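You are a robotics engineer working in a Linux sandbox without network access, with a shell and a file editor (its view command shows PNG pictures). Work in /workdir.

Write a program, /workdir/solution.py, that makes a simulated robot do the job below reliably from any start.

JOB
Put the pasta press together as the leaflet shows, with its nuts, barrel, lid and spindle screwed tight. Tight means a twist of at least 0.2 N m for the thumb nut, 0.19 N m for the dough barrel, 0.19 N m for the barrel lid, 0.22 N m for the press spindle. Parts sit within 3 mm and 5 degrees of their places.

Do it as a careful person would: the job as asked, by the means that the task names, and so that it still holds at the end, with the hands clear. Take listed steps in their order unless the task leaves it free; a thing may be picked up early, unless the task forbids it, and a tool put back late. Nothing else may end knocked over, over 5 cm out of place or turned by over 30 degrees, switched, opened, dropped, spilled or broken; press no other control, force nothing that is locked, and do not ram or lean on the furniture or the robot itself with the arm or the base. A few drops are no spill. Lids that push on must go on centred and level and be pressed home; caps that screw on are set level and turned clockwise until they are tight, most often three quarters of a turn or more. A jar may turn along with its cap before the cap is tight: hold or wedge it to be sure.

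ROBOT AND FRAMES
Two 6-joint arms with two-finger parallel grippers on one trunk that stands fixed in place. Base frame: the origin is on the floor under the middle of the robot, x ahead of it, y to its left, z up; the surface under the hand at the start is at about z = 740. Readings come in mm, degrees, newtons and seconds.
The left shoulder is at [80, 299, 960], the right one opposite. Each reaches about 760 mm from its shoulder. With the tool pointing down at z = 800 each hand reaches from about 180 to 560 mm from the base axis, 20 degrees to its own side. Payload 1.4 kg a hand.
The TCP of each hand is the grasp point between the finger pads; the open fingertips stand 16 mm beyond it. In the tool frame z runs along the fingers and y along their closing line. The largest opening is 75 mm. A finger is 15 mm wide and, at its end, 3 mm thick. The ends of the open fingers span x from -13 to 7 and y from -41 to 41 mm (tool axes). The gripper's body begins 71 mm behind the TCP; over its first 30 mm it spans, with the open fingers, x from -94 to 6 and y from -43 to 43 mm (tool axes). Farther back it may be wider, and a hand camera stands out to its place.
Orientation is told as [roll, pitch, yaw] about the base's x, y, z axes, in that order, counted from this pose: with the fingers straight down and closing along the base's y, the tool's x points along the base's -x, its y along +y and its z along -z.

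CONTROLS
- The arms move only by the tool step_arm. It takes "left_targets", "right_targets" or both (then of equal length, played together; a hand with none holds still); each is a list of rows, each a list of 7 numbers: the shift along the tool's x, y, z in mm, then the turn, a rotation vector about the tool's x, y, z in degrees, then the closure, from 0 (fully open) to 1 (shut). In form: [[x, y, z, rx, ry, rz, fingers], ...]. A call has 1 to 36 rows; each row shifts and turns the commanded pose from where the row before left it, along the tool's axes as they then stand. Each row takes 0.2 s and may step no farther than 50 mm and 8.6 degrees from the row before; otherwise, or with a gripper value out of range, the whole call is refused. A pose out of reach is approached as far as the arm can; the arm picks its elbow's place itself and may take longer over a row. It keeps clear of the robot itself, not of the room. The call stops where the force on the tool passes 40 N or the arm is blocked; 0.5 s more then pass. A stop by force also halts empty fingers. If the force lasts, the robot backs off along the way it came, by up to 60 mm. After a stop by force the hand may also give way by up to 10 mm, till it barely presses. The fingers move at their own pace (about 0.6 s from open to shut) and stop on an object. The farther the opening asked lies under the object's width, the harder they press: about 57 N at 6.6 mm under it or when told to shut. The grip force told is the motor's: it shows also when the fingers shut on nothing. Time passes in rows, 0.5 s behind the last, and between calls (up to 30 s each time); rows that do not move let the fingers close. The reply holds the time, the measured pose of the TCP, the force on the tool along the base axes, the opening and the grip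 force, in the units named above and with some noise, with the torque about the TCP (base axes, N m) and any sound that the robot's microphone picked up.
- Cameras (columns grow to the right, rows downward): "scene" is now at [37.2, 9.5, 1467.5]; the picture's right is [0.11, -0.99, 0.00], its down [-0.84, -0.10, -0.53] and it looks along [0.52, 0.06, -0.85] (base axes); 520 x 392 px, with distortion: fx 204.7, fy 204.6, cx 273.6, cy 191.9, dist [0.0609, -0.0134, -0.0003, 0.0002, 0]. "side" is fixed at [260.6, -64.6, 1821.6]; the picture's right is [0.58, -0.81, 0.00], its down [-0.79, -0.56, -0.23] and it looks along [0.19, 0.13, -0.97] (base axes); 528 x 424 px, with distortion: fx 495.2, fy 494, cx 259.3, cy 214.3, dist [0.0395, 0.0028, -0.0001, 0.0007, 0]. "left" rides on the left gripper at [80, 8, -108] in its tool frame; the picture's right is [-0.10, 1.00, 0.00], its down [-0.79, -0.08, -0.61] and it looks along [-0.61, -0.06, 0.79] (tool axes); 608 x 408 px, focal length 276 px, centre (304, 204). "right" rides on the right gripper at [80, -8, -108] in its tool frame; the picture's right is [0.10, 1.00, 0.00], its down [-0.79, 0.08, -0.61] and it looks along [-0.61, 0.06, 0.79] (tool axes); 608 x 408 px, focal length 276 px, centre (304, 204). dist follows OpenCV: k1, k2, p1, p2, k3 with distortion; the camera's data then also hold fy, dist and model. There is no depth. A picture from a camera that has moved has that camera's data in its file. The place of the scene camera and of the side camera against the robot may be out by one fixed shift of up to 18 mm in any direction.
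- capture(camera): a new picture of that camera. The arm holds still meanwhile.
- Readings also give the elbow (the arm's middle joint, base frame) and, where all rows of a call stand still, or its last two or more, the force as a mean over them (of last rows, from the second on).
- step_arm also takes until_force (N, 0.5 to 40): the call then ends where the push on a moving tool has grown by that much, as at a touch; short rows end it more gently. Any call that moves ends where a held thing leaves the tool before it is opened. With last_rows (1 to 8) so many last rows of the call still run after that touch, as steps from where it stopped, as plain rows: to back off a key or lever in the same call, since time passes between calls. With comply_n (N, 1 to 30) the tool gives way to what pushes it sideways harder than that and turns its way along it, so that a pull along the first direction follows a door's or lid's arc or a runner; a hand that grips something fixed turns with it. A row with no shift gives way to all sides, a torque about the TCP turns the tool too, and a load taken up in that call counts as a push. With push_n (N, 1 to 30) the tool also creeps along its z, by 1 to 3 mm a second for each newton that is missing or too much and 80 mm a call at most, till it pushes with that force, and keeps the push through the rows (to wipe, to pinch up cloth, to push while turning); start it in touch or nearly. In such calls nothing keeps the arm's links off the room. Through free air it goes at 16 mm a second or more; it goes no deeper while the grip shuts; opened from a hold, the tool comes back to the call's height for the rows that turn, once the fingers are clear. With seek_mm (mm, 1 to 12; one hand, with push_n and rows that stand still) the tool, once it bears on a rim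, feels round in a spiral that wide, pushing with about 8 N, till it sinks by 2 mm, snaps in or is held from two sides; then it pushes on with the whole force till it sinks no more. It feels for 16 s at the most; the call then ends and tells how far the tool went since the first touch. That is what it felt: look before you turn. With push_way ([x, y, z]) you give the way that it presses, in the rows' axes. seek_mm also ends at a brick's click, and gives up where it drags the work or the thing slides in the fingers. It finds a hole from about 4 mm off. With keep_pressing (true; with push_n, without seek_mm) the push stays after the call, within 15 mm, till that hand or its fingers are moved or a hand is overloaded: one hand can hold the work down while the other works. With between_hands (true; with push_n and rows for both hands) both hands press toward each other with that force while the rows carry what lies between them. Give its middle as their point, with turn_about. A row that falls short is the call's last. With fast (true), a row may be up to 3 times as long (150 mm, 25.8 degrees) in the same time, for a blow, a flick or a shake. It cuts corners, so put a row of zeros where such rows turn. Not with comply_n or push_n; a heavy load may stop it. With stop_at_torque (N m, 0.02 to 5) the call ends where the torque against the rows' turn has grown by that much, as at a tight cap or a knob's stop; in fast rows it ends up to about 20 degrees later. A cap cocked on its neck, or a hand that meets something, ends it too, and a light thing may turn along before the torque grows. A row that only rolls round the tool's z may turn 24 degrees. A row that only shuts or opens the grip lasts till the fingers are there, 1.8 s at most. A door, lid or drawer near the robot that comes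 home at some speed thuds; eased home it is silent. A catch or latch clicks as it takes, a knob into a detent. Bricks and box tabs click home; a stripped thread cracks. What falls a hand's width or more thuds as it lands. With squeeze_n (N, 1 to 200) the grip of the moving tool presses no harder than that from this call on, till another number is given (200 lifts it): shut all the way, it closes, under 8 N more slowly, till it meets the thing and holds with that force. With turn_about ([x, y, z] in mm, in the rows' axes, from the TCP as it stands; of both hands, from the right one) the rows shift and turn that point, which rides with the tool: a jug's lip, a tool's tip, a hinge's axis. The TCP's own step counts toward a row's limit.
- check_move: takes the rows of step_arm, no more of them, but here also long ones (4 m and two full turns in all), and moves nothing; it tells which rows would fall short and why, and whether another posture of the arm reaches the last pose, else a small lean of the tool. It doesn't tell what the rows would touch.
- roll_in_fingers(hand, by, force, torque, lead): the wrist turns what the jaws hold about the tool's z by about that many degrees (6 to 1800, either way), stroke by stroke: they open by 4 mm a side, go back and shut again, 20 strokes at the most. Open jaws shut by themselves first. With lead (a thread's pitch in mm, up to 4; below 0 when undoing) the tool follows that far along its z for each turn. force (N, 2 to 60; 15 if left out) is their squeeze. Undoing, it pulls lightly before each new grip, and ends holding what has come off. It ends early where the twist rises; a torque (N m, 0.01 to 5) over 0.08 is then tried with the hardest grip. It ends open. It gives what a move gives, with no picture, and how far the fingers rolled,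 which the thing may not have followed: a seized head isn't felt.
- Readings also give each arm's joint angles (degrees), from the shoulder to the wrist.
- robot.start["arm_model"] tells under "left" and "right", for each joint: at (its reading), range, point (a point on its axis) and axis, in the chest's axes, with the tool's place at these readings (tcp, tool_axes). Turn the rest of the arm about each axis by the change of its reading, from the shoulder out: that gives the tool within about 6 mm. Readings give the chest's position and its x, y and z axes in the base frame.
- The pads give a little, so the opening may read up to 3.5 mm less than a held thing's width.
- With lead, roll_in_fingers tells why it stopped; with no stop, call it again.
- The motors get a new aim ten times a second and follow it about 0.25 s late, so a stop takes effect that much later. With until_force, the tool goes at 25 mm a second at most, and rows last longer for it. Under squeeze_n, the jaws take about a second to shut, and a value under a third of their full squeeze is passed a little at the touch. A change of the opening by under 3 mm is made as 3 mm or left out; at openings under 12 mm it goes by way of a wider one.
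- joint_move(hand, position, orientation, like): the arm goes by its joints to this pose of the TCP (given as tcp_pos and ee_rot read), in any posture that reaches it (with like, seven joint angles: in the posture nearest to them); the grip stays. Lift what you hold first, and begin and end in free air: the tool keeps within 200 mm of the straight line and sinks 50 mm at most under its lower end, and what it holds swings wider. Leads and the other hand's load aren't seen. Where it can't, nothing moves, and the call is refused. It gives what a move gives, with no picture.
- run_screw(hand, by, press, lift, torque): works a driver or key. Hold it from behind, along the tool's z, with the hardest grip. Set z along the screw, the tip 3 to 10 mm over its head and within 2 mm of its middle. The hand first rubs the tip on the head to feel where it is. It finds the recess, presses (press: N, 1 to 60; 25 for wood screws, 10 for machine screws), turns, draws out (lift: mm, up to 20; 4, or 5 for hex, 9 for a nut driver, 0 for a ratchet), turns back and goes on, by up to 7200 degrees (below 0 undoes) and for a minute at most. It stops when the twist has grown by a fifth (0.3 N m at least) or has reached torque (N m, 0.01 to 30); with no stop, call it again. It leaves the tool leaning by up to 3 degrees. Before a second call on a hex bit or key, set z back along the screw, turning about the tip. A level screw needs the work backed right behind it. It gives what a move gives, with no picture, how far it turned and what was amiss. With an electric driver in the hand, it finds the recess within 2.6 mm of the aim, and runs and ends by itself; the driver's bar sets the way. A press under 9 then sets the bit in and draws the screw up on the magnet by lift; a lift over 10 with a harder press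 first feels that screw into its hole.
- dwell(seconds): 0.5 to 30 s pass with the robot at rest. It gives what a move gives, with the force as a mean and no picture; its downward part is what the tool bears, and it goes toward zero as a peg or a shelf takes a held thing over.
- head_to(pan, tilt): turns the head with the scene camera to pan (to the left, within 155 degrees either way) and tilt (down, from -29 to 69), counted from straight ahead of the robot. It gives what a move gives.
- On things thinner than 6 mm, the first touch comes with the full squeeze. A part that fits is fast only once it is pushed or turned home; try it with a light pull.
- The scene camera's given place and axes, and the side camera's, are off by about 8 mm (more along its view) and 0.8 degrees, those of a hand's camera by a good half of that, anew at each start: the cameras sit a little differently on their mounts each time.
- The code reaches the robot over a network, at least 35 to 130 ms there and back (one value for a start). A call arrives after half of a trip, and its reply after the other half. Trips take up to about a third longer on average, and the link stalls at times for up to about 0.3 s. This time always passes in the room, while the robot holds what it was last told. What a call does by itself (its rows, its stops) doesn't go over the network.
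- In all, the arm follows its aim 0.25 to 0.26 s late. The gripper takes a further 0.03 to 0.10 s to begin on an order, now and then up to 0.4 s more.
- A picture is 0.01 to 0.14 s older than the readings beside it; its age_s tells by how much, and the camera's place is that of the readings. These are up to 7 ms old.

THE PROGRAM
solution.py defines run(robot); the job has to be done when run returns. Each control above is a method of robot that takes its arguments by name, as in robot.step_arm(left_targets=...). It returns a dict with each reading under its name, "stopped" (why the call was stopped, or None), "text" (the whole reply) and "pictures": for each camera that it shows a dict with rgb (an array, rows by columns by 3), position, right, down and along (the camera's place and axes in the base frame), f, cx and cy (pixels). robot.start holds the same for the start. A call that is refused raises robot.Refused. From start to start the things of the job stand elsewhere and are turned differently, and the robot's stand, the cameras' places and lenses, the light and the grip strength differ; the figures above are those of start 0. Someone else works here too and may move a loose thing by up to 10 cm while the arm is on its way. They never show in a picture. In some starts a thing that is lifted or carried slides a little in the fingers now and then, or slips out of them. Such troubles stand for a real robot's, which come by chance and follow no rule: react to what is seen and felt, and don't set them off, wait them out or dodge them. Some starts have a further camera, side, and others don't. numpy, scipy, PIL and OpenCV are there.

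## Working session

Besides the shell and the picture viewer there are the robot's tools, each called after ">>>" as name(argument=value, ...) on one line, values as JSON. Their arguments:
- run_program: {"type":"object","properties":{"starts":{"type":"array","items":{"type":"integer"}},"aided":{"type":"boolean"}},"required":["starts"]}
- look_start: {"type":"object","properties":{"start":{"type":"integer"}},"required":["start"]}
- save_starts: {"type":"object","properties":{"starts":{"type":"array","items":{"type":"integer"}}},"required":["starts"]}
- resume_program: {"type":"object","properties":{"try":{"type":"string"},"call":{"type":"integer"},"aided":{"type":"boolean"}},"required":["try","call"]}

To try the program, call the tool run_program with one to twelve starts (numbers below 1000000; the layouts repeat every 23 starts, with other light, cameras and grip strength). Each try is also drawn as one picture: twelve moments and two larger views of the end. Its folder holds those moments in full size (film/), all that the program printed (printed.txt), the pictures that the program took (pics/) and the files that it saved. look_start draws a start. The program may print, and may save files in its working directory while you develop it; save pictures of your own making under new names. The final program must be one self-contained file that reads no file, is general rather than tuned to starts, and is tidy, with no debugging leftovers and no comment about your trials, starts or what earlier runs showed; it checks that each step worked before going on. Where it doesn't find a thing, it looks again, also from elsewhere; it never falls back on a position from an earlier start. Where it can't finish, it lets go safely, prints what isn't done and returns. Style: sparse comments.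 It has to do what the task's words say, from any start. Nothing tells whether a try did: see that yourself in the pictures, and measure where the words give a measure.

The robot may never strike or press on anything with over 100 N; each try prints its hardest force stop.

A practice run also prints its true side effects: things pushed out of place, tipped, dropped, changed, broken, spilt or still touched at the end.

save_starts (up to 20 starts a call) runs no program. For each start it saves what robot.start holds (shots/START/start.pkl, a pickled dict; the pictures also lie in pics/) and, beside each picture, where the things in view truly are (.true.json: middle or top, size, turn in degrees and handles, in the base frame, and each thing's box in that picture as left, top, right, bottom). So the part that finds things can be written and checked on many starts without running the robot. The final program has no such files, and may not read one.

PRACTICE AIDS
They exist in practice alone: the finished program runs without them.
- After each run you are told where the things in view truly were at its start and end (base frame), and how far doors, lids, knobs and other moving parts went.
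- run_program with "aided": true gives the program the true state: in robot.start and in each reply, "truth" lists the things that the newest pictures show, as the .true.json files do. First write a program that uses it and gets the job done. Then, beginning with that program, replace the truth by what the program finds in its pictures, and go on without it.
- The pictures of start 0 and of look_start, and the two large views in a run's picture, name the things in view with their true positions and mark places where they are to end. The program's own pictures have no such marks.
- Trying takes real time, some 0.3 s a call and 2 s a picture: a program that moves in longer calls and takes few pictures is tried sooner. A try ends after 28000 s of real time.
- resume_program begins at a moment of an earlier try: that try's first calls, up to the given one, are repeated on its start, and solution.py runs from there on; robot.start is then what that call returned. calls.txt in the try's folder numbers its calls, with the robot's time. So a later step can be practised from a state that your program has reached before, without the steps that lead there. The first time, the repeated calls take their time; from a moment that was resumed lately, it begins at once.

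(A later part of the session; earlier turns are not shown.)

```bash
cd /workdir/dev; cat src/h_job.py
```

```text
# ---------------------------------------------------------------- the job

ORDER = ["dish"] + ["leg"] * 3 + ["plate"] + ["nut"] * 3 + ["die", "barrel", "piston", "lid", "spindle"]
TIGHT = .65  # N m as read, with up to a third of it lost in the wrist's friction


class Job(Hands):
    def seat(self, kind, rod):
        """The frame of a part that is in its place."""
        world = self.world
        T = world.pose(world.one("base")) @ shift(*(RODS[rod] if kind in ("leg", "nut") else (0, 0)), PARTS[kind].seat)
        under = dict(die="plate", barrel="plate", piston="barrel", lid="barrel", spindle="lid").get(kind)
        if under:
            T[:2, 3] = world.pose(world.one(under))[:2, 3]
        return T

    def within(self, thing, height):
        """Whether a part stands upright in its place, or up to some height over it."""
        T = self.world.pose(thing)
        off = T[:3, 3] - self.seat(thing.kind, thing.rod)[:3, 3]
        return norm(off[:2]) < 2.8 and -3 < off[2] < height + 2.3 and lean(T) < 4.5

    def fix(self, thing, yaw=0, height=0):
        """Notes that a part is on the press."""
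        base = self.world.one("base")
        T = frame(rz(yaw), self.seat(thing.kind, thing.rod)[:3, 3] + height * UP)
        self.world.place(thing, inv(self.world.pose(base)) @ T, [.4, .4, .5, .2, .2, 3 * (thing.shape.period > 0)], base)

    def plan(self, things):
        """The easiest move of one of these like parts to a place that is free."""
        kind, moves = things[0].kind, []
        rods = sorted(set(range(World.COUNTS[kind])) - {t.rod for t in self.world.all(kind) if t.fitted})
        seats = [self.seat(kind, rod) for rod in rods]
        for arm, thing in product(self.arms, things):
            move = plan_move(arm, thing, seats, plan_takes(arm, thing, TILTS[:1] if kind in TURNED_IN else TILTS))
            moves.append(move._replace(cost=move.cost + .3 * (arm is not self.active)))
        move = min(moves, key=lambda m: (m.cost, self.world.pose(m.thing)[0, 3]))
        move.thing.rod = next(rod for rod, seat in zip(rods, seats) if seat is move.target)
        return move

    def over(self, move, height):
        """The tool's frame that has the held part's foot at a height over the mouth of its place."""
        thing, part = move.thing, PARTS[move.thing.kind]
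        return self.carrying(move, raised(self.seat(thing.kind, thing.rod), part.mouth - part.seat + height))

    def foot(self, arm):
        """Where the held part's foot is, seen from the mouth of its place."""
        thing, part = arm.held, PARTS[arm.held.kind]
        mouth = self.seat(thing.kind, thing.rod)[:3, 3] + UP * (part.mouth - part.seat)
        return (arm.tool() @ self.world.local(thing))[:3, 3] - mouth

    def entered(self, arm):
        *off, height = self.foot(arm)
        return norm(off) < 12 and height < (-3.5 if arm.held.kind in TURNED_IN else -7.5)

    def check_both(self, arm):
        """Makes sure of the held part and of the press under it."""
        base = self.world.one("base")
        self.check_hold(arm)
        if base.match is not None and base.match < .35:
            raise Setback("the base is not where it was")

    def line_up(self, move, offset):
        arm, thing = move.arm, move.thing
        for count in range(4):
            self.check_both(arm)
            q = arm.q
            if arm.settle(shift(*offset, 0) @ self.over(move, 0), self.world.local(thing)[:3, 3], across=.9, along=2.5,
                          twist=.7 if thing.kind == "plate" else 12, dip=5) and (count or q is arm.q):
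                return

    def enter(self, move):
        """Lowers the held part into the mouth of its place; if it lands on the rim, tries round about."""
        world, arm, thing = self.world, move.arm, move.thing
        arm.travel(self.over(move, 22))
        world.loosen(world.one("base"), [.5, .5, 0, 0, 0, .3])
        self.check_both(arm)
        for offset in [(0, 0), (0, 0), *circle(2, 6)[[0, 3, 1, 4, 2, 5]]]:
            arm.glide(self.over(move, 6), step=8)
            self.line_up(move, offset)
            TRACE("before", self.foot(arm))
            arm.dip(self.foot(arm)[2] + 8)
            TRACE("peck", thing.kind, offset, self.foot(arm), "lean", lean(arm.tool() @ world.local(thing)), arm.aim - arm.q)
            if thing.kind == "dish":
                return
            roll = arm.q[5]
            if thing.kind in TURNED_IN:
                self.stroke(arm, thing, self.over(move, -11), 16)
                self.check_hold(arm)
            elif self.foot(arm)[2] > -8:
                arm.dip(12)
            TRACE("then", self.foot(arm))
            if self.entered(arm):
                return
            if thing.kind in TURNED_IN:
                arm.follow(arm.arc(arm.tool(), self.seat(thing.kind, thing.rod)[:3, 3], roll - arm.q[5], 16), fast=True)
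                arm.glide(raised(arm.tool(), 10))
        raise Setback(f"the {thing.kind} does not go in")

    def slide_home(self, move):
        arm, part = move.arm, PARTS[move.thing.kind]
        while (depth := -self.foot(arm)[2]) < part.guided - 3:
            arm.glide(self.over(move, -min(depth + 20, part.guided)), step=7)
            TRACE("slide", self.foot(arm), arm.aim - arm.q)
            if -self.foot(arm)[2] < depth + 2:
                break
        if part.guided == part.mouth - part.seat:
            arm.dip(np.clip(self.foot(arm)[2] + part.guided + 3, 2, 12))
            TRACE("home", self.foot(arm), arm.aim - arm.q)

    def insert(self, things):
        """Takes one of these like parts and sets it in its place, or on its thread."""
        move = self.plan(things)
        for _ in range(3):
            if move.cost < (4.5 if move.thing.kind in TURNED_IN else 8):
                break
            self.set_aside(move.thing, [min((1, -1), key=lambda side: reach(side, move.target[:2, 3]))])
            move = self.plan([move.thing])
        arm, thing = move.arm, move.thing
        TRACE("INSERT", thing.kind, thing.rod, move.cost, arm.name, move.take, move.put)
        if move.cost == np.inf:
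            raise Setback(f"there is no way to put the {thing.kind} in")
        self.take(move)
        self.enter(move)
        height = THREADS[thing.kind].length if thing.kind in THREADS else 0
        if thing.kind in TURNED_IN:
            arm.held = None
            self.fix(thing, 0, height - 1)
        else:
            self.slide_home(move)
            self.fix(thing, heading(self.let_go(arm)[:, 0]), height)
            self.withdraw(arm, 40 if height else 65)
        return thing

    def stroke(self, arm, thing, start, step):
        """Grips a part and turns it as far as the wrist goes; tells whether it got tight."""
        axis = self.seat(thing.kind, thing.rod)[:3, 3]
        out = heading(axis - shoulder(arm.side))
        for _ in range(4):
            left = wrap(heading(-arm.tool()[:, 0]) - out) + THREADS[thing.kind].sweep
            start = spun(start, axis, wrap(heading(-start[:, 0]) - heading(-arm.tool()[:, 0])))
            stopped = left > 4 and arm.follow(arm.arc(start, axis, left, step), opening=0 if arm.opening else None,
                                              fast=True, stop_at_torque=.25 + step / 80)
            TRACE("stroke", apply(arm.tool(), PINCH) - axis, arm.q[5], arm.aim - arm.q, arm.moment, arm.gap)
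            if left > 4 and not arm.grips():
                raise Setback(f"the fingers missed the {thing.kind}")
            if not stopped:
                return arm.moment[2] > TIGHT
            if self.tighten(arm, axis):
                return True
        return False

    @staticmethod
    def tighten(arm, axis):
        """Turns on in small steps; tells whether the twist rose well over what is asked."""
        start = arm.tool()
        for angle in range(3, 36, 2):
            if arm.q[5] > HIGHEST[5] - 8:
                break
            arm.follow([arm.near(spun(start, axis, angle))])
            TRACE("tighten", angle, arm.aim - arm.q, arm.moment, arm.gap)
            if arm.moment[2] > TIGHT:
                return True
            if arm.moment[2] < .27 and angle > 6:
                break
        return False

    def first_grip(self, arm, thing):
        """The grip with which a stroke begins; on the spindle, the fingers lie beside the handle."""
        T = self.world.pose(thing)
        out = heading(T[:3, 3] - shoulder(arm.side))
        aside = wrap(heading(T[:, 0]) - out - 14, 180) + 14 if thing.kind == "spindle" else THREADS[thing.kind].sweep
        return Grip(out + aside, 0, HOLDS[thing.kind][0])

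    def come_over(self, thing):
        """Brings the upright fingers round a part that sits on its thread."""
        def room(arm):
            foot = self.world.pose(thing)[:3, 3]
            grip = Grip(heading(foot - shoulder(arm.side)), 0, HOLDS[thing.kind][0])
            return min(spare(arm.joints(grip_frame(foot, grip))), 6) + (arm is self.active)

        self.sight(self.active, thing, .5)
        arm = max(self.arms, key=room)
        self.come_to(arm, thing, self.first_grip(arm, thing), far=36)

    def screw(self, thing):
        """Turns a part that sits on its thread, stroke by stroke, till it is tight."""
        world, kind, thread, hold = self.world, thing.kind, THREADS[thing.kind], HOLDS[thing.kind][0]
        if self.active.opening:
            self.come_over(thing)
        arm, seat, bias = self.active, self.seat(kind, thing.rod)[:3, 3], np.zeros(3)
        out, advance = heading(seat - shoulder(arm.side)), thread.pitch * thread.sweep / 180

        def height():
            return world.pose(thing)[2, 3] - seat[2]

        def start():
            return grip_frame(seat + height() * UP, self.first_grip(arm, thing))

        for count in range(int(thread.length / advance) + 8):
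            if not arm.opening:
                end = shift(*bias) @ start()
                back = wrap(heading(-arm.tool()[:, 0]) - out) - wrap(heading(-end[:, 0]) - out)
                first = raised(spun(end, seat, -back), thread.lift)
                path = arm.arc(first, seat, back, 16)
                if thread.lift:
                    path = [arm.near(first)] * 2 + path + [path[-1], arm.near(end)]
                arm.follow(path, opening=hold.opening, fast=True)
                bias = np.clip(bias - .6 * (arm.tool() - start())[:3, 3], -6, 6)
                TRACE("back", count, height(), (arm.tool() - start())[:3, 3], arm.q[5])
                if count % 4 == 0:
                    world.loosen(thing, [0, 0, 1.5, 0, 0, 0])
                    self.look(arm, thing)
                    TRACE("   seen", height(), "truth", TRUTH(kind))
                arm.settle(start(), PINCH, across=3.5, along=2.5, twist=8, tilt=2.5, tries=4)
            ahead = heading(world.pose(thing)[:, 0]) - heading(arm.tool()[:, 0])
            tight = self.stroke(arm, thing, start(), 16 if height() > (1.6 if count else 4.5) else 8)
            self.fix(thing, heading(arm.tool()[:, 0]) + ahead, 0 if tight else max(height() - advance, 0))
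            if tight:
                arm.relax()
                arm.grip(hold.opening)
                self.withdraw(arm, 50)
                return
        raise Setback(f"the {kind} does not get tight")

    def put_in(self, kind):
        """Puts the next part of a kind in its place, from wherever it is, and checks that it sits."""
        world = self.world
        if not any(leg.fitted for leg in world.all("leg")):
            self.bring_base()
        things = [t for t in world.all(kind) if not t.fitted]
        thing = next((t for t in things if t.parent), None)
        if not (thing and self.within(thing, THREADS[kind].length + 3 if kind in THREADS else 0)):
            thing = self.insert([thing] if thing else things)
        CHECKPOINT(self, "inserted")
        if kind in THREADS:
            self.screw(thing)
            world.loosen(world.one("base"), [.7, .7, 0, 0, 0, 2])
        world.loosen(thing, [.7, .7, 2, 1.5, 1.5, 0])
        self.look(self.active, thing)
        TRACE("CHECK", kind, thing.match, world.local(thing)[:3, 3], lean(world.local(thing)), "truth", TRUTH(kind), TRUTH("base"))
        if not (seen(thing, .62) and self.within(thing, 0) or self.inspect(thing) and self.within(thing, 0)):
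            raise Setback(f"the {kind} does not sit right")
        if kind not in ("plate", "dish"):
            self.fix(thing, heading(world.pose(thing)[:, 0]))
        thing.fitted = True
        TRACE("FITTED", kind, thing.match, world.local(thing)[:3, 3], "truth", TRUTH(kind), TRUTH("base"))
        CHECKPOINT(self, kind)

    def refind(self, thing):
        """A part that was last near its place is first looked for there."""
        if thing.kind in ORDER:
            T = self.world.pose(thing)
            off = T[:3, 3] - self.seat(thing.kind, thing.rod)[:3, 3]
            if norm(off[:2]) < 15:
                length = THREADS[thing.kind].length if thing.kind in THREADS else 0
                self.fix(thing, heading(T[:, 0]), np.clip(off[2], 0, length) if thing.parent else length)
                if self.inspect(thing):
                    return
        super().refind(thing)

    def free_hand(self):
        """A part that is already in the mouth of its place is left there."""
        arm = self.active
        if arm.held and self.entered(arm):
            arm.sync()
            self.let_go(arm)
        super().free_hand()

    def recover(self, thorough):
        """Frees the hand, finds the press, the part in work and moved parts again, and stands up what has toppled."""
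        world, base = self.world, self.world.one("base")
        self.free_hand()
        if self.busy:
            middle = np.r_[world.pose(base)[:2, 3], TABLE + 50]
            if not (base.known and any(seen(base, .55) for _ in islice(self.views(middle, 190), 2))):
                self.refind(base)
            if self.busy is not base and not self.busy.fitted:
                self.refind(self.busy)
            if thorough:
                self.survey()
        for thing in strays(world):
            thing.patience *= 2
            self.refind(thing)
        for thing in loose_things(world):
            self.stand_up(thing)

    def find_all(self):
        world, pics = self.world, self.survey()
        if self.free is None:
            calibrate(world, pics)
            if world.one("base").known:
                self.free = free_table(world, pics)
        else:
            self.pick_out(pics)
        missing = {t.kind for t in world.things if not t.known and t.kind in HOLDS}
        TRACE("FOUND", [(t.kind, world.pose(t)[:2, 3].round()) for t in world.things if t.known])
        if missing:
            raise Setback("not found: " + ", ".join(sorted(missing)))

    def persist(self, step, *arguments):
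        """Does a step, and anew after a setback."""
        for attempt in range(9):
            try:
                if attempt:
                    self.recover(attempt % 3 == 0)
                return step(*arguments)
            except Setback as setback:
                print("Setback:", setback)
                TRACE("SETBACK", setback)
        raise Setback("too many setbacks")

    def assemble(self):
        for arm in self.arms:
            arm.sync()
            arm.follow([inverse(arm.side, station(arm.side, *PARK))])
        self.persist(self.find_all)
        CHECKPOINT(self, "surveyed")
        self.persist(self.bring_base)
        for kind in ORDER:
            self.persist(self.put_in, kind)

    def retire(self):
        """Leaves the hands empty and clear."""
        for _ in range(3):
            try:
                if self.active:
                    self.free_hand()
                    self.active.travel(station(self.active.side, *PARK))
                return
            except Setback as setback:
                print("Setback:", setback)


def run(robot):
    job = Job(robot)
    try:
        job.assemble()
    except Setback as setback:
        print("Stopping:", setback)
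    finally:
        job.retire()
        left = [t.kind for t in job.world.things if t.kind in ORDER and not t.fitted]
        print("Not done: " + ", ".join(left) if left else "The pasta press is put together.")
```

```bash
cd /workdir; ls runs/051_start122/pics | tail -30; cat dev/sheet.py; grep -n "die" runs/051_start122/printed.txt | head -20
```

```text
091_left.json
091_left.png
094_left.json
094_left.png
096_left.json
096_left.png
098_left.json
098_left.png
106_left.json
106_left.png
109_left.json
109_left.png
117_left.json
117_left.png
119_left.json
119_left.png
121_left.json
121_left.png
126_left.json
126_left.png
128_left.json
128_left.png
131_left.json
131_left.png
133_left.json
133_left.png
135_left.json
135_left.png
138_left.json
138_left.png
"""sheet.py run first last [every] [scale]: montage of the captures among these calls"""
import glob,cv2,sys,numpy as np
d='/workdir/runs/'+sys.argv[1]; a,b=int(sys.argv[2]),int(sys.argv[3])
ev=int(sys.argv[4]) if len(sys.argv)>4 else 1
k=float(sys.argv[5]) if len(sys.argv)>5 else .42
caps=[int(l.split()[0]) for l in open(d+'/calls.txt') if 'capture' in l]
files=sorted((f for f in glob.glob(d+'/pics/*.png') if '/000_' not in f),key=lambda f:int(f.split('/')[-1].split('_')[0]))
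m=dict(zip(caps[-len(files):],files))
out=[]
for c in [c for c in m if a<=c<=b][::ev]:
    im=cv2.resize(cv2.imread(m[c])[:320,60:548],None,fx=k,fy=k,interpolation=cv2.INTER_AREA)
    cv2.putText(im,str(c),(3,15),0,.5,(0,255,255),1); out.append(im)
n=int(1700/out[0].shape[1]); z=np.zeros_like(out[0])
cv2.imwrite('/tmp/a.png',np.vstack([np.hstack((out[i:i+n]+[z]*n)[:n]) for i in range(0,len(out),n)]))
print(len(out))
2:die 180 before [0] after [0]
```

```bash
cd /workdir; python dev/sheet.py 051_start122 60 100 1 0.85
```

```text
13
```

View /tmp/a.png

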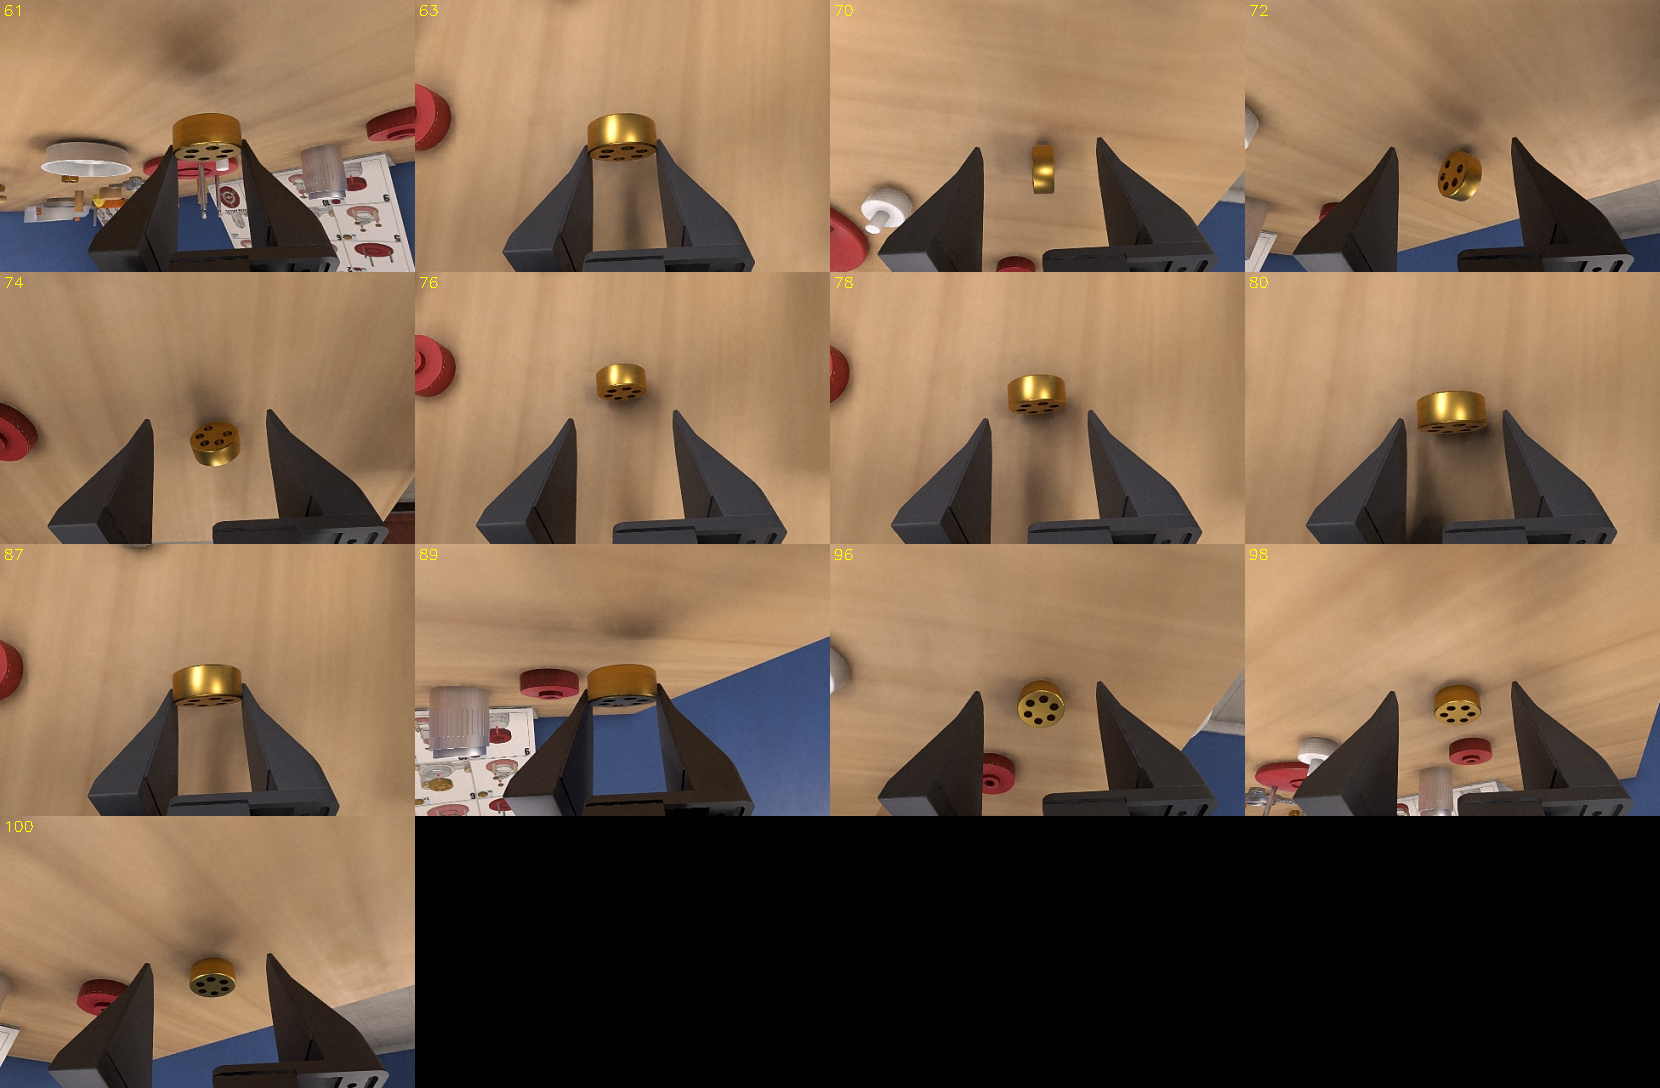

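```bash
cd /workdir; cat > /tmp/z.py <<'E'
import glob,cv2,sys,numpy as np
out=[]
for run,cs in (('051_start122',(61,72,74,76,78,96)),('051_start120',(59,68,70,72,74,76)),('051_start121',(62,71,73,75,89,110))):
    d='/workdir/runs/'+run
    caps=[int(l.split()[0]) for l in open(d+'/calls.txt') if 'capture' in l]
    files=sorted((f for f in glob.glob(d+'/pics/*.png') if '/000_' not in f),key=lambda f:int(f.split('/')[-1].split('_')[0]))
    m=dict(zip(caps[-len(files):],files))
    row=[]
    for c in cs:
        im=cv2.imread(m[c]) if c in m else np.zeros((408,608,3),np.uint8)
        im=cv2.resize(im[110:250,240:380],None,fx=2,fy=2,interpolation=cv2.INTER_CUBIC)
        cv2.putText(im,str(c),(3,15),0,.5,(0,255,255),1); row.append(im)
    out.append(np.hstack(row))
cv2.imwrite('/tmp/a.png',np.vstack(out))
E
python /tmp/z.py
```

```text
(no output)
```

View /tmp/a.png

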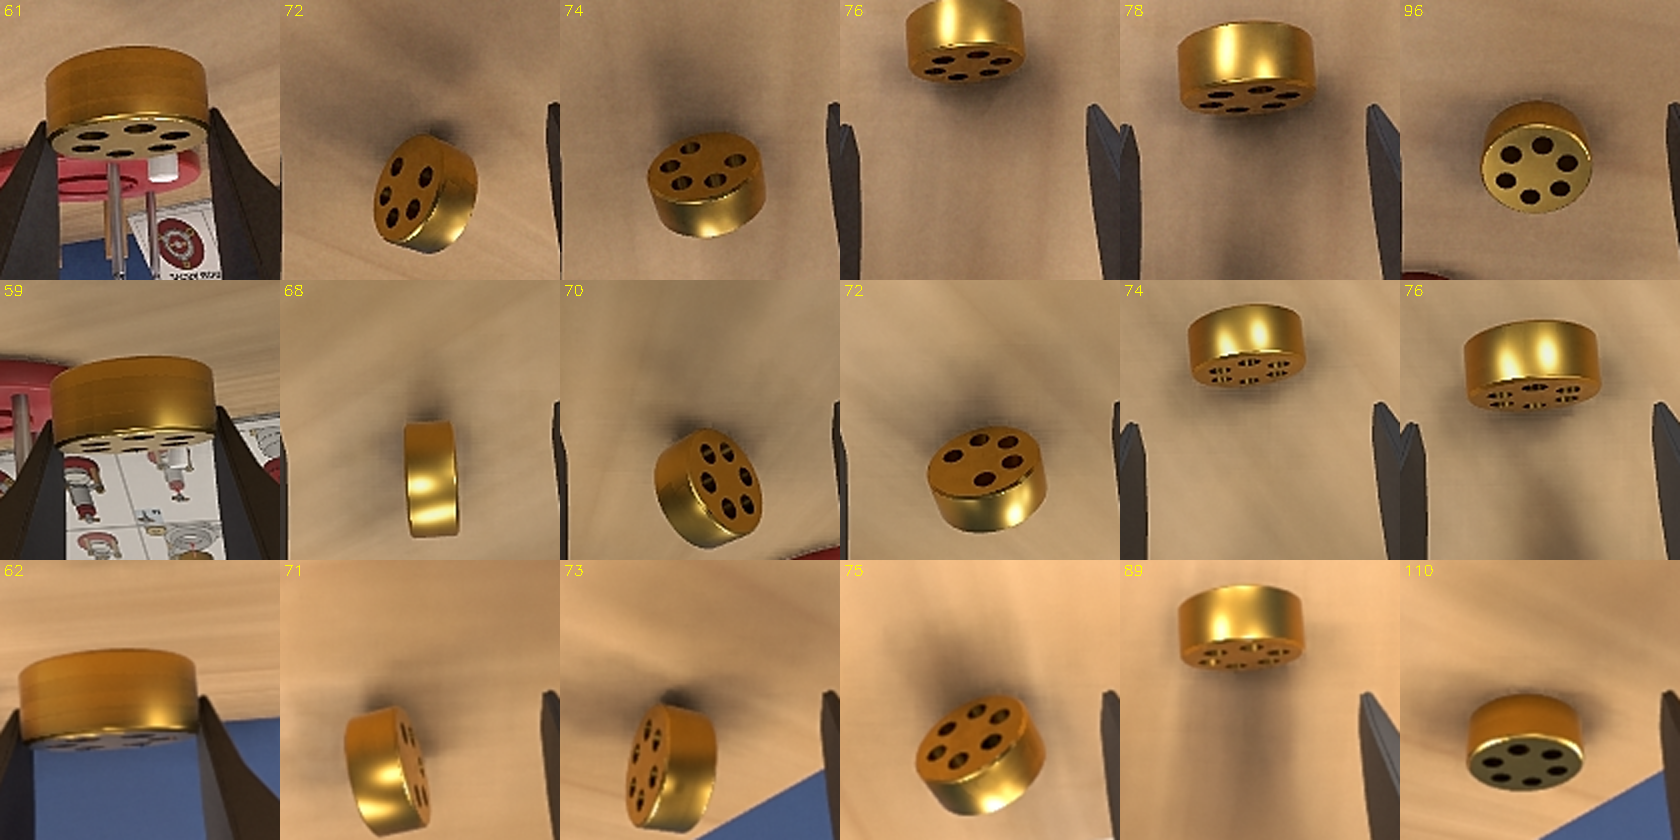

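```bash
cd /workdir/dev; cat lib.py | head -80; ls ../runs/051_start122/st | head -50; cat build.py; grep -l "best_pose" t*.py
```

```text
import glob,pickle,sys,time
_src=''.join(open(f).read() for f in sorted(glob.glob('/workdir/dev/src/[a-z]_*.py')))
open('/tmp/whole.py','w').write(_src)
exec(compile(_src,'/tmp/whole.py','exec'))
TR=[]
def TRACE(*a): TR.append(a)
np.set_printoptions(legacy="1.25")
np.set_printoptions(precision=2,suppress=True,linewidth=190)
NAME={'pasta press base':'base','pasta dish':'dish','three-armed plate':'plate','wooden leg':'leg','pasta die':'die','dough piston':'piston','dough barrel':'barrel','barrel lid':'lid','press spindle':'spindle','thumb nut':'nut','spindle holder':'holder'}
def read_pose(r,h): return frame(Rotation.from_euler('xyz',r[h+'_ee_rot'],degrees=True).as_matrix()@DOWN,r[h+'_tcp_pos'])
def truth_of(t):
    xy=np.array(t['centre'][:2],float)
    if 'plate' in t['name']: xy+=(rz(t['yaw'])@[0,-17.5,0])[:2]
    return NAME.get(t['name']),xy,t['yaw']
def load_old(d):
    log=pickle.load(open(d+'/log.pkl','rb')); pics=[]; truth={}
    for n,k,r in log:
        if 'left_tcp_pos' in r: last=r
        for t in r.get('truth',[]): truth[t['name'],tuple(t['centre'][:2])]=t
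        if n=='capture' and k['camera'] in SIDES:
            h=k['camera']; s=SIDES[h]; q=inverse(s,read_pose(last,h)); c=k['cmd'][h]
            pics.append(Picture(r['pictures'][h],s,q,q-inverse(s,frame(c[1],c[0])),last[h+'_finger_gap']))
    return pics,[truth_of(t) for t in truth.values() if t['name'] in NAME]
def overlay(w,pic,sc=2,fingers=True):
    im=cv2.resize(np.uint8(pic.image[:,:,::-1]),None,fx=sc,fy=sc,interpolation=cv2.INTER_CUBIC)
    for t,X,u,n,_ in w.outlines(pic,[None]*fingers+list(w.scene(pic)),w.x):
        for p in u: cv2.circle(im,tuple(int(v) for v in (p+.5)*sc),1 if sc>1.4 else 0,(0,255,0) if t is None or (t.match or 0)>=.5 else (255,0,255),-1)
    return im
def grid(ims,cols,out='/tmp/a.png'):
    ims=ims+[ims[0]*0]*(-len(ims)%cols); cv2.imwrite(out,np.vstack([np.hstack(ims[i:i+cols]) for i in range(0,len(ims),cols)]))
import json
def layout(s):
    T={}
    for f in glob.glob(f'/workdir/shots/{s}/pics/*.true.json'):
        d=json.load(open(f)); d=d if isinstance(d,list) else d.get('things',d)
        for t in d: T[t['name'],tuple(t['centre'][:2])]=t
    return list(T.values())
def world_of(s):
    w=World()
    for t in layout(s):
        if t['name'] in NAME:
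            k,xy,yaw=truth_of(t); th=[u for u in w.all(k) if not u.known]
            if th: w.stand(th[0],xy,yaw,1)
    return w
class FakeRobot: pass
def restore(path):
    d=pickle.load(open(path,'rb')); job=Job.__new__(Job); job.world=w=World(); job.arms=[Arm(job,n) for n in SIDES]
    def un(v):
        if not (isinstance(v, tuple) and len(v) == 2 and isinstance(v[0], str)):
            return v
        return Grip(*v[1][:2], Hold(*v[1][2])) if v[0] == "grip" else (w.things if v[0] == "thing" else job.arms)[v[1]]
    for o,state in [(w,d["world"]),(job,d["job"]),*zip(w.things,d["things"]),*zip(job.arms,d["arms"])]: vars(o).update({k:un(v) for k,v in state.items()})
    w.P=np.float64(w.P); return job,d
def replay(run,n):
    """the job as it stood before picture n was used, and that picture"""
    run=f'/workdir/runs/{run}'; job,d=restore(f'{run}/st/{n:04d}.pkl'); side,q,lag,gap,f=d['pic']
    pic=Picture(dict(rgb=cv2.imdecode(d['png'],1),f=f,cx=304,cy=204),side,q,lag,gap); job.truth=d['truth']
    return job,pic
def SHOW(*a): pass
def CHECKPOINT(*a): pass
0051.pkl
0053.pkl
0057.pkl
0061.pkl
0063.pkl
0070.pkl
0072.pkl
0074.pkl
0076.pkl
0078.pkl
0080.pkl
0087.pkl
0089.pkl
0096.pkl
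0098.pkl
0100.pkl
0104.pkl
0106.pkl
0108.pkl
0110.pkl
0112.pkl
0114.pkl
"""build.py final | dev [experiment.py] : writes /workdir/solution.py"""
import glob,sys,re
src=''.join(open(f).read() for f in sorted(glob.glob('/workdir/dev/src/[a-z]_*.py')))
if sys.argv[1]=='final':
    src=''.join(l for l in src.splitlines(True) if not re.match(r'\s*(TRACE|SHOW|CHECKPOINT)\(',l))
    assert not re.search('TRACE|SHOW|CHECKPOINT|TRUTH',src)
else:
    src+=open('/workdir/dev/harness.py').read()
    if len(sys.argv)>2: src+='\n\n'+open(sys.argv[2]).read()
    src+='\n\nrun = guarded(run)\n'
compile(src,'solution.py','exec')
open('/workdir/solution.py','w').write(src)
t28.py
t32.py
t33.py
```

```bash
cd /workdir/dev; cat src/a_geometry.py | sed -n 1,175p; sed -n 1,140p harness.py
```

```text
"""Assembles the pasta press with the two arms, guided by the hand cameras. Units: mm, degrees."""
from collections import namedtuple
from functools import cache
from itertools import islice, product

import cv2
import numpy as np
from numpy.linalg import norm
from scipy.optimize import least_squares
from scipy.spatial.transform import Rotation

TABLE = 740.0
SIDES = {"left": 1, "right": -1}
UP = np.array([0.0, 0.0, 1.0])


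class Setback(Exception):
    """A step did not work."""


# ---------------------------------------------------------------- frames

def turn(vector):
    return cv2.Rodrigues(np.radians(np.asarray(vector, float)))[0]


def turn_of(R):
    return Rotation.from_matrix(R).as_rotvec(degrees=True)


def rx(angle):
    c, s = np.cos(np.radians(angle)), np.sin(np.radians(angle))
    return np.array([[1, 0, 0], [0, c, -s], [0, s, c]])


def ry(angle):
    c, s = np.cos(np.radians(angle)), np.sin(np.radians(angle))
    return np.array([[c, 0, s], [0, 1, 0], [-s, 0, c]])


def rz(angle):
    c, s = np.cos(np.radians(angle)), np.sin(np.radians(angle))
    return np.array([[c, -s, 0], [s, c, 0], [0, 0, 1]])


def frame(R=np.eye(3), p=(0, 0, 0)):
    T = np.eye(4)
    T[:3, :3], T[:3, 3] = R, p
    return T


def shift(*p):
    return frame(p=p)


def nudge(six):
    return frame(turn(six[3:]), six[:3])


def inv(T):
    return frame(T[:3, :3].T, -T[:3, :3].T @ T[:3, 3])


def apply(T, points):
    return np.asarray(points, float) @ T[:3, :3].T + T[:3, 3]


def cross(a, b):
    return np.array([a[1] * b[2] - a[2] * b[1], a[2] * b[0] - a[0] * b[2], a[0] * b[1] - a[1] * b[0]])


def heading(v):
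    return np.degrees(np.arctan2(v[1], v[0]))


def lean(T):
    return np.degrees(np.arccos(np.clip(T[2, 2], -1, 1)))


def toppled(T):
    return lean(T) > 45


def wrap(angle, period=360):
    return (angle + period / 2) % period - period / 2


@cache
def circle(radius, count, phase=0):
    a = np.radians(phase + 360 * np.arange(count) / count)
    return radius * np.c_[np.cos(a), np.sin(a)]


# ---------------------------------------------------------------- arm kinematics

DOWN = np.diag([-1.0, 1.0, -1.0])
UPPER, FORE, WRIST, HAND = 264.0, np.array([-60.0, 0, 245]), 74.0, np.array([44.0, 0, 166.3])
BEND = np.degrees(np.arctan2(-FORE[0], FORE[2]))
LOWEST, HIGHEST = np.array([-120, -85, BEND + 12, -86, -86, -116]), np.array([120, 115, 170, 86, 86, 116])


def shoulder(side):
    return np.array([60.0, 300.0 * side, 960.0])


def pointing(yaw, tilt=0):
    """Tool axes with the fingers down, leaning forward by tilt, and turned by yaw."""
    return rz(yaw) @ ry(-tilt) @ DOWN


def links(side, q):
    """The elbow, the two wrist joints and the tool's frame at joint angles q."""
    R = rz(q[0])
    elbow = shoulder(side) + R @ (ry(q[1]) @ [0, 0, UPPER] + [20, 0, 0])
    R = R @ ry(q[1] + q[2])
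    first = elbow + R @ FORE
    R = R @ ry(q[3])
    second = first + R[:, 2] * WRIST
    R = R @ rx(q[4]) @ rz(q[5])
    return elbow, first, second, frame(R, second + R @ HAND)


def forward(side, q):
    return links(side, q)[3]


def inverse(side, T):
    """Joint angles for a tool frame, or None beyond the arm's length."""
    w = T[:3, 3] - T[:3, :3] @ HAND - shoulder(side)
    swing = heading(w)
    M = rz(-swing) @ T[:3, :3]
    pitch = np.degrees(np.arctan2(M[0, 2], M[2, 2])) % 360
    aside = -np.degrees(np.arcsin(np.clip(M[1, 2], -1, 1)))
    roll = heading(((ry(pitch) @ rx(aside)).T @ M)[:, 0])
    out = np.hypot(w[0], w[1]) - 20 - WRIST * np.sin(np.radians(pitch))
    up = w[2] - WRIST * np.cos(np.radians(pitch))
    fore = norm(FORE)
    c = (out ** 2 + up ** 2 - UPPER ** 2 - fore ** 2) / (2 * UPPER * fore)
    if abs(c) > 1:
        return None
    fold = np.arccos(c)
    upper = np.degrees(np.arctan2(out, up) - np.arctan2(fore * np.sin(fold), UPPER + fore * c))
    elbow = np.degrees(fold) + BEND
    return np.array([swing, upper, elbow, pitch - upper - elbow, aside, roll])


def spare(q):
    """How many degrees q keeps from the joint limits."""
    return -99.0 if q is None else min((q - LOWEST).min(), (HIGHEST - q).min())


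# An arm's errors: joint offsets, sag, backlash, shoulder place, camera mount and a local rest.
OFFSET, SAG, PLAY, STAND, MOUNT, REST = (slice(0, 6), slice(6, 9), slice(9, 15), slice(15, 21),
                                         slice(21, 27), slice(27, 33))
ERROR_MEAN = np.r_[np.zeros(6), .5, 1.2, 4, .18, .08, .03, .1, .15, .1, 0, 0, 0, 0, -.5, np.zeros(13)]
ERROR_SPREAD = np.r_[.4, .7, .9, 3, 2, 3, .5, 1.2, 3, .06, .06, .05, .2, .08, .25, 10, 6, 5, .3, .5, .3,
                     4, 4, 6, .35, .35, .35, .6, .6, .5, .13, .13, .13]


def levers(q):
    """The arm's weight about its three level joints."""
    own = np.sin(np.radians([q[1], q[1] + q[2] - BEND, q[1] + q[2] + q[3]])) * [.79, .4, .11]
    return np.cumsum(own[::-1])[::-1]


def true_tool(side, q, lag, errors, rest=1.0):
    """Where the tool truly is when the joints read q and trail their command by lag."""
    q = q + errors[OFFSET] + errors[PLAY] * np.clip(lag / [.4, 1, 1, 1, .6, 1], -1, 1)
    q[1:4] += errors[SAG] * levers(q)
    stand = shift(*shoulder(side)) @ nudge(errors[STAND]) @ shift(*-shoulder(side))
    return stand @ forward(side, q) @ nudge(rest * errors[REST])


def mount(side, errors):
    return frame(rz(90 + 5.6 * side) @ rx(-37.75), [79.9, 7.8 * side, -107.7]) @ nudge(errors[MOUNT])


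# ================================================================ development harness
import os, pickle, sys, time, traceback
cv2.setNumThreads(1)
np.set_printoptions(precision=2, suppress=True, linewidth=200, legacy="1.25")
_LOG = open("out.txt", "w", buffering=1)
os.makedirs("ov", exist_ok=True)
DEV = dict(n=0, t=0.0, truth=[], rig=None, robot=None)
NAME = {'pasta press base': 'base', 'pasta dish': 'dish', 'three-armed plate': 'plate', 'wooden leg': 'leg', 'pasta die': 'die',
        'dough piston': 'piston', 'dough barrel': 'barrel', 'barrel lid': 'lid', 'press spindle': 'spindle', 'thumb nut': 'nut',
        'spindle holder': 'holder'}


def TRACE(*a):
    a = [round(float(v), 2) if isinstance(v, (float, np.floating)) else v for v in a]
    print(f"{DEV['t']:.0f}s #{DEV['n']}", *a, file=_LOG)


_call = Rig.call


def _traced_call(self, control, **k):
    DEV["rig"] = self
    try:
        r = _call(self, control, **k)
    except Exception as e:
        DEV["n"] += 1
        TRACE("REFUSED", control, e)
        raise
    DEV["n"] += 1
    DEV["t"] = r.get("time", DEV["t"])
    DEV["reply"] = r
    if DEV["t"] > DEV.get("cap", 2300):
        raise RuntimeError("TIME CAP")
    if r.get("truth"):
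        DEV["truth"] = r["truth"]
    if r["stopped"]:
        TRACE("STOPPED", control, r["stopped"])
    for line in r["text"].splitlines():
        if "sound" in line or "microphone" in line or "hear" in line:
            TRACE("SOUND", line)
    if control not in ("step_arm", "capture", "joint_move", "dwell") or "seek_mm" in k:
        TRACE("TEXT", " | ".join(l for l in r["text"].splitlines() if not l.startswith(("left_", "right_", "chest", "head", "time")))[:500])
    return r


Rig.call = _traced_call
_read = Arm.read


def _full_read(self, reply):
    _read(self, reply)
    self.force, self.squeeze = np.array(reply[self.name + "_force"]), reply[self.name + "_gripper_force"]


Arm.read = _full_read
_send, SENDS = Arm.send, []


def _logged_send(self, aims, opening=None, **options):
    before, aim = self.q, self.aim
    out = _send(self, aims, opening, **options)
    SENDS.append((sys._getframe(1).f_code.co_name, self.side, DEV["n"], before, aim, np.array(aims), self.q, self.held and self.held.kind, self.force, self.moment))
    return out


Arm.send = _logged_send
_look = Arm.look
os.makedirs("st", exist_ok=True)


def _saved_look(self):
    pic = _look(self)
    if self.world.one("base").known:
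        d = _plain(self.rig, ("free",))
        d["world"]["P"] = np.float32(d["world"]["P"])
        pickle.dump(dict(d, pic=(pic.side, pic.q, pic.lag, pic.gap, pic.f), truth=DEV["truth"],
                         png=cv2.imencode(".png", DEV["reply"]["pictures"][self.name]["rgb"][:300])[1]), open(f"st/{DEV['n']:04d}.pkl", "wb"))
    return pic


Arm.look = _saved_look


def save_overlay(w, pic, name):
    im = cv2.resize(np.uint8(pic.image[:, :, ::-1]), None, fx=2, fy=2, interpolation=cv2.INTER_CUBIC)
    for t, X, u, n, _ in w.outlines(pic, list(w.scene(pic)), w.x):
        for p in u:
            cv2.circle(im, tuple(int(v) for v in (p + .5) * 2), 1, (0, 255, 0) if (t.match or 0) >= .5 else (255, 0, 255), -1)
    cv2.putText(im, name, (5, 22), 0, .8, (0, 0, 255), 2)
    cv2.imwrite(f"ov/{name}.jpg", im)


def SHOW(job, pic):
    w = job.world
    save_overlay(w, pic, f"{DEV['n']:04d}")
    TRACE("look", " ".join(f"{t.kind}{'*' * (t.parent in (1, -1))}:{t.match:.2f}" for t in w.things if t.match is not None))


def TRUTH(kind):
    return " ".join(f"({t['centre'][0]:.0f},{t['centre'][1]:.0f} z{t['foot_top_z'][0] - 740:.0f}-{t['foot_top_z'][1] - 740:.0f} yaw{t['yaw']:.0f} tilt{t['tilt']})"
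                    for t in DEV["truth"] if NAME.get(t["name"]) == kind and (kind == "base" or t["foot_top_z"][0] > 741))


def _plain(job, skip=()):
    w = job.world
    index = {t: i for i, t in enumerate(w.things)}
    ref = lambda v: ("thing", index[v]) if isinstance(v, Thing) else ("arm", job.arms.index(v)) if isinstance(v, Arm) else ("grip", (*v[:2], tuple(v[2]))) if isinstance(v, Grip) else v
    pack = lambda o, skip: {k: ref(v) for k, v in vars(o).items() if k not in skip}
    return dict(n=DEV["n"], t=DEV["t"], world=pack(w, ("things",)), things=[pack(t, ("shape",)) for t in w.things],
                arms=[pack(a, ("rig", "world")) for a in job.arms], job=pack(job, ("robot", "world", "arms", "pictures") + skip))


def CHECKPOINT(job, label):
    pickle.dump(_plain(job), open(f"ck_{DEV['n']:04d}.pkl", "wb"))
    TRACE("CHECKPOINT", label)


def RESTORE(job, path):
    d, w = pickle.load(open(path, "rb")), job.world
    def un(v):
        if not (isinstance(v, tuple) and len(v) == 2 and isinstance(v[0], str)):
            return v
        return Grip(*v[1][:2], Hold(*v[1][2])) if v[0] == "grip" else (w.things if v[0] == "thing" else job.arms)[v[1]]
    for o, state in [(w, d["world"]), (job, d["job"]), *zip(w.things, d["things"]), *zip(job.arms, d["arms"])]:
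        vars(o).update({k: un(v) for k, v in state.items()})
    DEV["n"], DEV["t"] = d["n"], d["t"]
    w.P = np.float64(w.P)


def guarded(body):
    def run(robot):
        DEV["robot"] = robot
        t0 = time.process_time()
        try:
            body(robot)
        except Exception:
            traceback.print_exc(file=_LOG)
            print("CRASH", traceback.format_exc()[-150:])
```

```bash
cd /workdir/dev; cat t33.py | head -40; cat sub.py; grep -n "best pose\|examined" ../runs/051_start124/out.txt | cut -c1-200; grep -n "CASE\|best pose\|examined" ../runs/050_start1*/out.txt | grep -i "die" | cut -c1-200
```

```text
from t27 import *
for run,ns in [('036_start95',[51,53,57]),('036_start95',[51,53]),('036_start96',[52,54,58])]:
  try:
    job,w,pics=load(run,ns); t=w.one('die'); xy=w.pose(t)[:2,3]; t.known=False; TR.clear()
    T=best_pose(w,pics,t,xy+[4,-3]); print(TR)
  except Exception as e: print(e)
def sub(f,a,b):
    f=f if f.startswith('/') else '/workdir/dev/'+(f if '.' in f else 'src/'+f+'.py')
    s=open(f).read(); assert s.count(a)==1,(f,s.count(a),a); open(f,'w').write(s.replace(a,b))
29:164s #81 best pose [(0, -18), (90, -7)]
30:164s #81 examined spindle [0.04 0.04 0.04 0.04] [259.42 -60.33 753.2 ] 90.0 
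37:185s #91 best pose [(0, -3), (90, -14)]
38:185s #91 examined spindle [0.4  0.49 0.7  0.26 0.32 0.66] [ 243.52 -133.13  767.48] 0.0 
42:206s #97 best pose [(0, -10), (90, -12)]
43:206s #97 examined spindle [0.29 0.32 0.64 0.38 0.33 0.64] [ 252.02 -143.02  767.48] 0.0 
68:307s #149 best pose [(0, 1), (90, 0)]
69:307s #149 examined spindle [0.64 0.14 0.11 0.68 0.08 0.09] [735.35 246.97 767.5 ] 0.0 
73:336s #157 best pose [(0, -4), (90, 3)]
74:336s #157 examined spindle [0.75 0.63 0.4  0.75 0.63 0.4 ] [ 667.25 -583.92  751.99] 90.46 
78:353s #163 best pose [(0, -1), (90, 8)]
79:353s #163 examined spindle [0.75 0.47 0.44 0.71 0.48 0.4 ] [789.76  -7.93 752.2 ] 91.55 
83:367s #169 best pose [(0, -1), (90, 23)]
84:367s #169 examined spindle [0.67 0.61 0.7  0.73 0.6  0.7 ] [759.83   0.2  750.  ] 92.86 
95:404s #185 best pose [(0, -15), (90, -5)]
96:404s #185 examined spindle [0.21 0.31 0.22 0.3 ] [832.13 446.99 753.2 ] 90.0 
100:419s #191 best pose [(0, -5), (90, 2)]
101:419s #191 examined spindle [0.55 0.42 0.57 0.52 0.46 0.56] [771.99 179.07 751.71] 91.07 
107:452s #201 best pose [(0, -7), (90, 4)]
108:452s #201 examined spindle [0.66 0.31 0.66 0.35] [ 890.06 -176.11  756.2 ] 86.19 
112:466s #207 best pose [(0, -9), (90, 15)]
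113:466s #207 examined spindle [0.62 0.48 0.72 0.66 0.52 0.79] [755.76  -9.87 754.28] 90.26 
123:511s #223 best pose [(0, -4), (90, 7)]
124:511s #223 examined spindle [0.5  0.47 0.6  0.44 0.33 0.59] [597.04 217.22 751.67] 90.48 
128:530s #229 best pose [(0, -5), (90, 12)]
129:530s #229 examined spindle [0.71 0.47 0.45 0.69 0.44 0.46] [731.04 224.06 749.57] 93.03 
135:560s #239 best pose [(0, -3), (90, 17)]
136:560s #239 examined spindle [0.67 0.62 0.71 0.69 0.66 0.73] [755.53  -2.47 751.57] 93.56 
146:604s #255 best pose [(0, -6), (90, -1)]
147:604s #255 examined spindle [0.07 0.33 0.22 0.08 0.32 0.25] [713.16 415.13 753.2 ] 90.0 
151:622s #261 best pose [(0, -1), (90, 14)]
152:622s #261 examined spindle [0.54 0.46 0.57 0.58 0.47 0.59] [753.89 -44.6  756.3 ] 88.27 
158:653s #271 best pose [(0, -7), (90, 20)]
159:653s #271 examined spindle [0.67 0.66 0.63 0.64 0.66 0.63] [761.05  -1.16 750.2 ] 93.14 
189:776s #331 best pose [(0, 0), (90, 0)]
190:776s #331 examined spindle [0.03 0.51 0.51 0.03 0.56 0.49] [621.29  69.65 767.49] 0.0 
194:792s #337 best pose [(0, -10), (90, -4)]
195:792s #337 examined spindle [0.28 0.36 0.27 0.34] [843.17 455.34 753.2 ] 90.0 
../runs/050_start112/out.txt:3:74s #47 CASE die 90
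../runs/050_start112/out.txt:25:146s #73 examined die [0.7  0.72 0.65 0.69 0.72 0.65] [464.88 281.66 761.46] 89.23 
../runs/050_start112/out.txt:37:180s #87 examined die [0.73 0.68 0.68 0.72 0.68 0.68] [464.59 281.71 761.6 ] 89.8 
../runs/050_start112/out.txt:58:230s #110 examined die [0.88 0.88 0.94 0.91 0.87 0.93] [365.83 235.51 748.8 ] 0.0 
```

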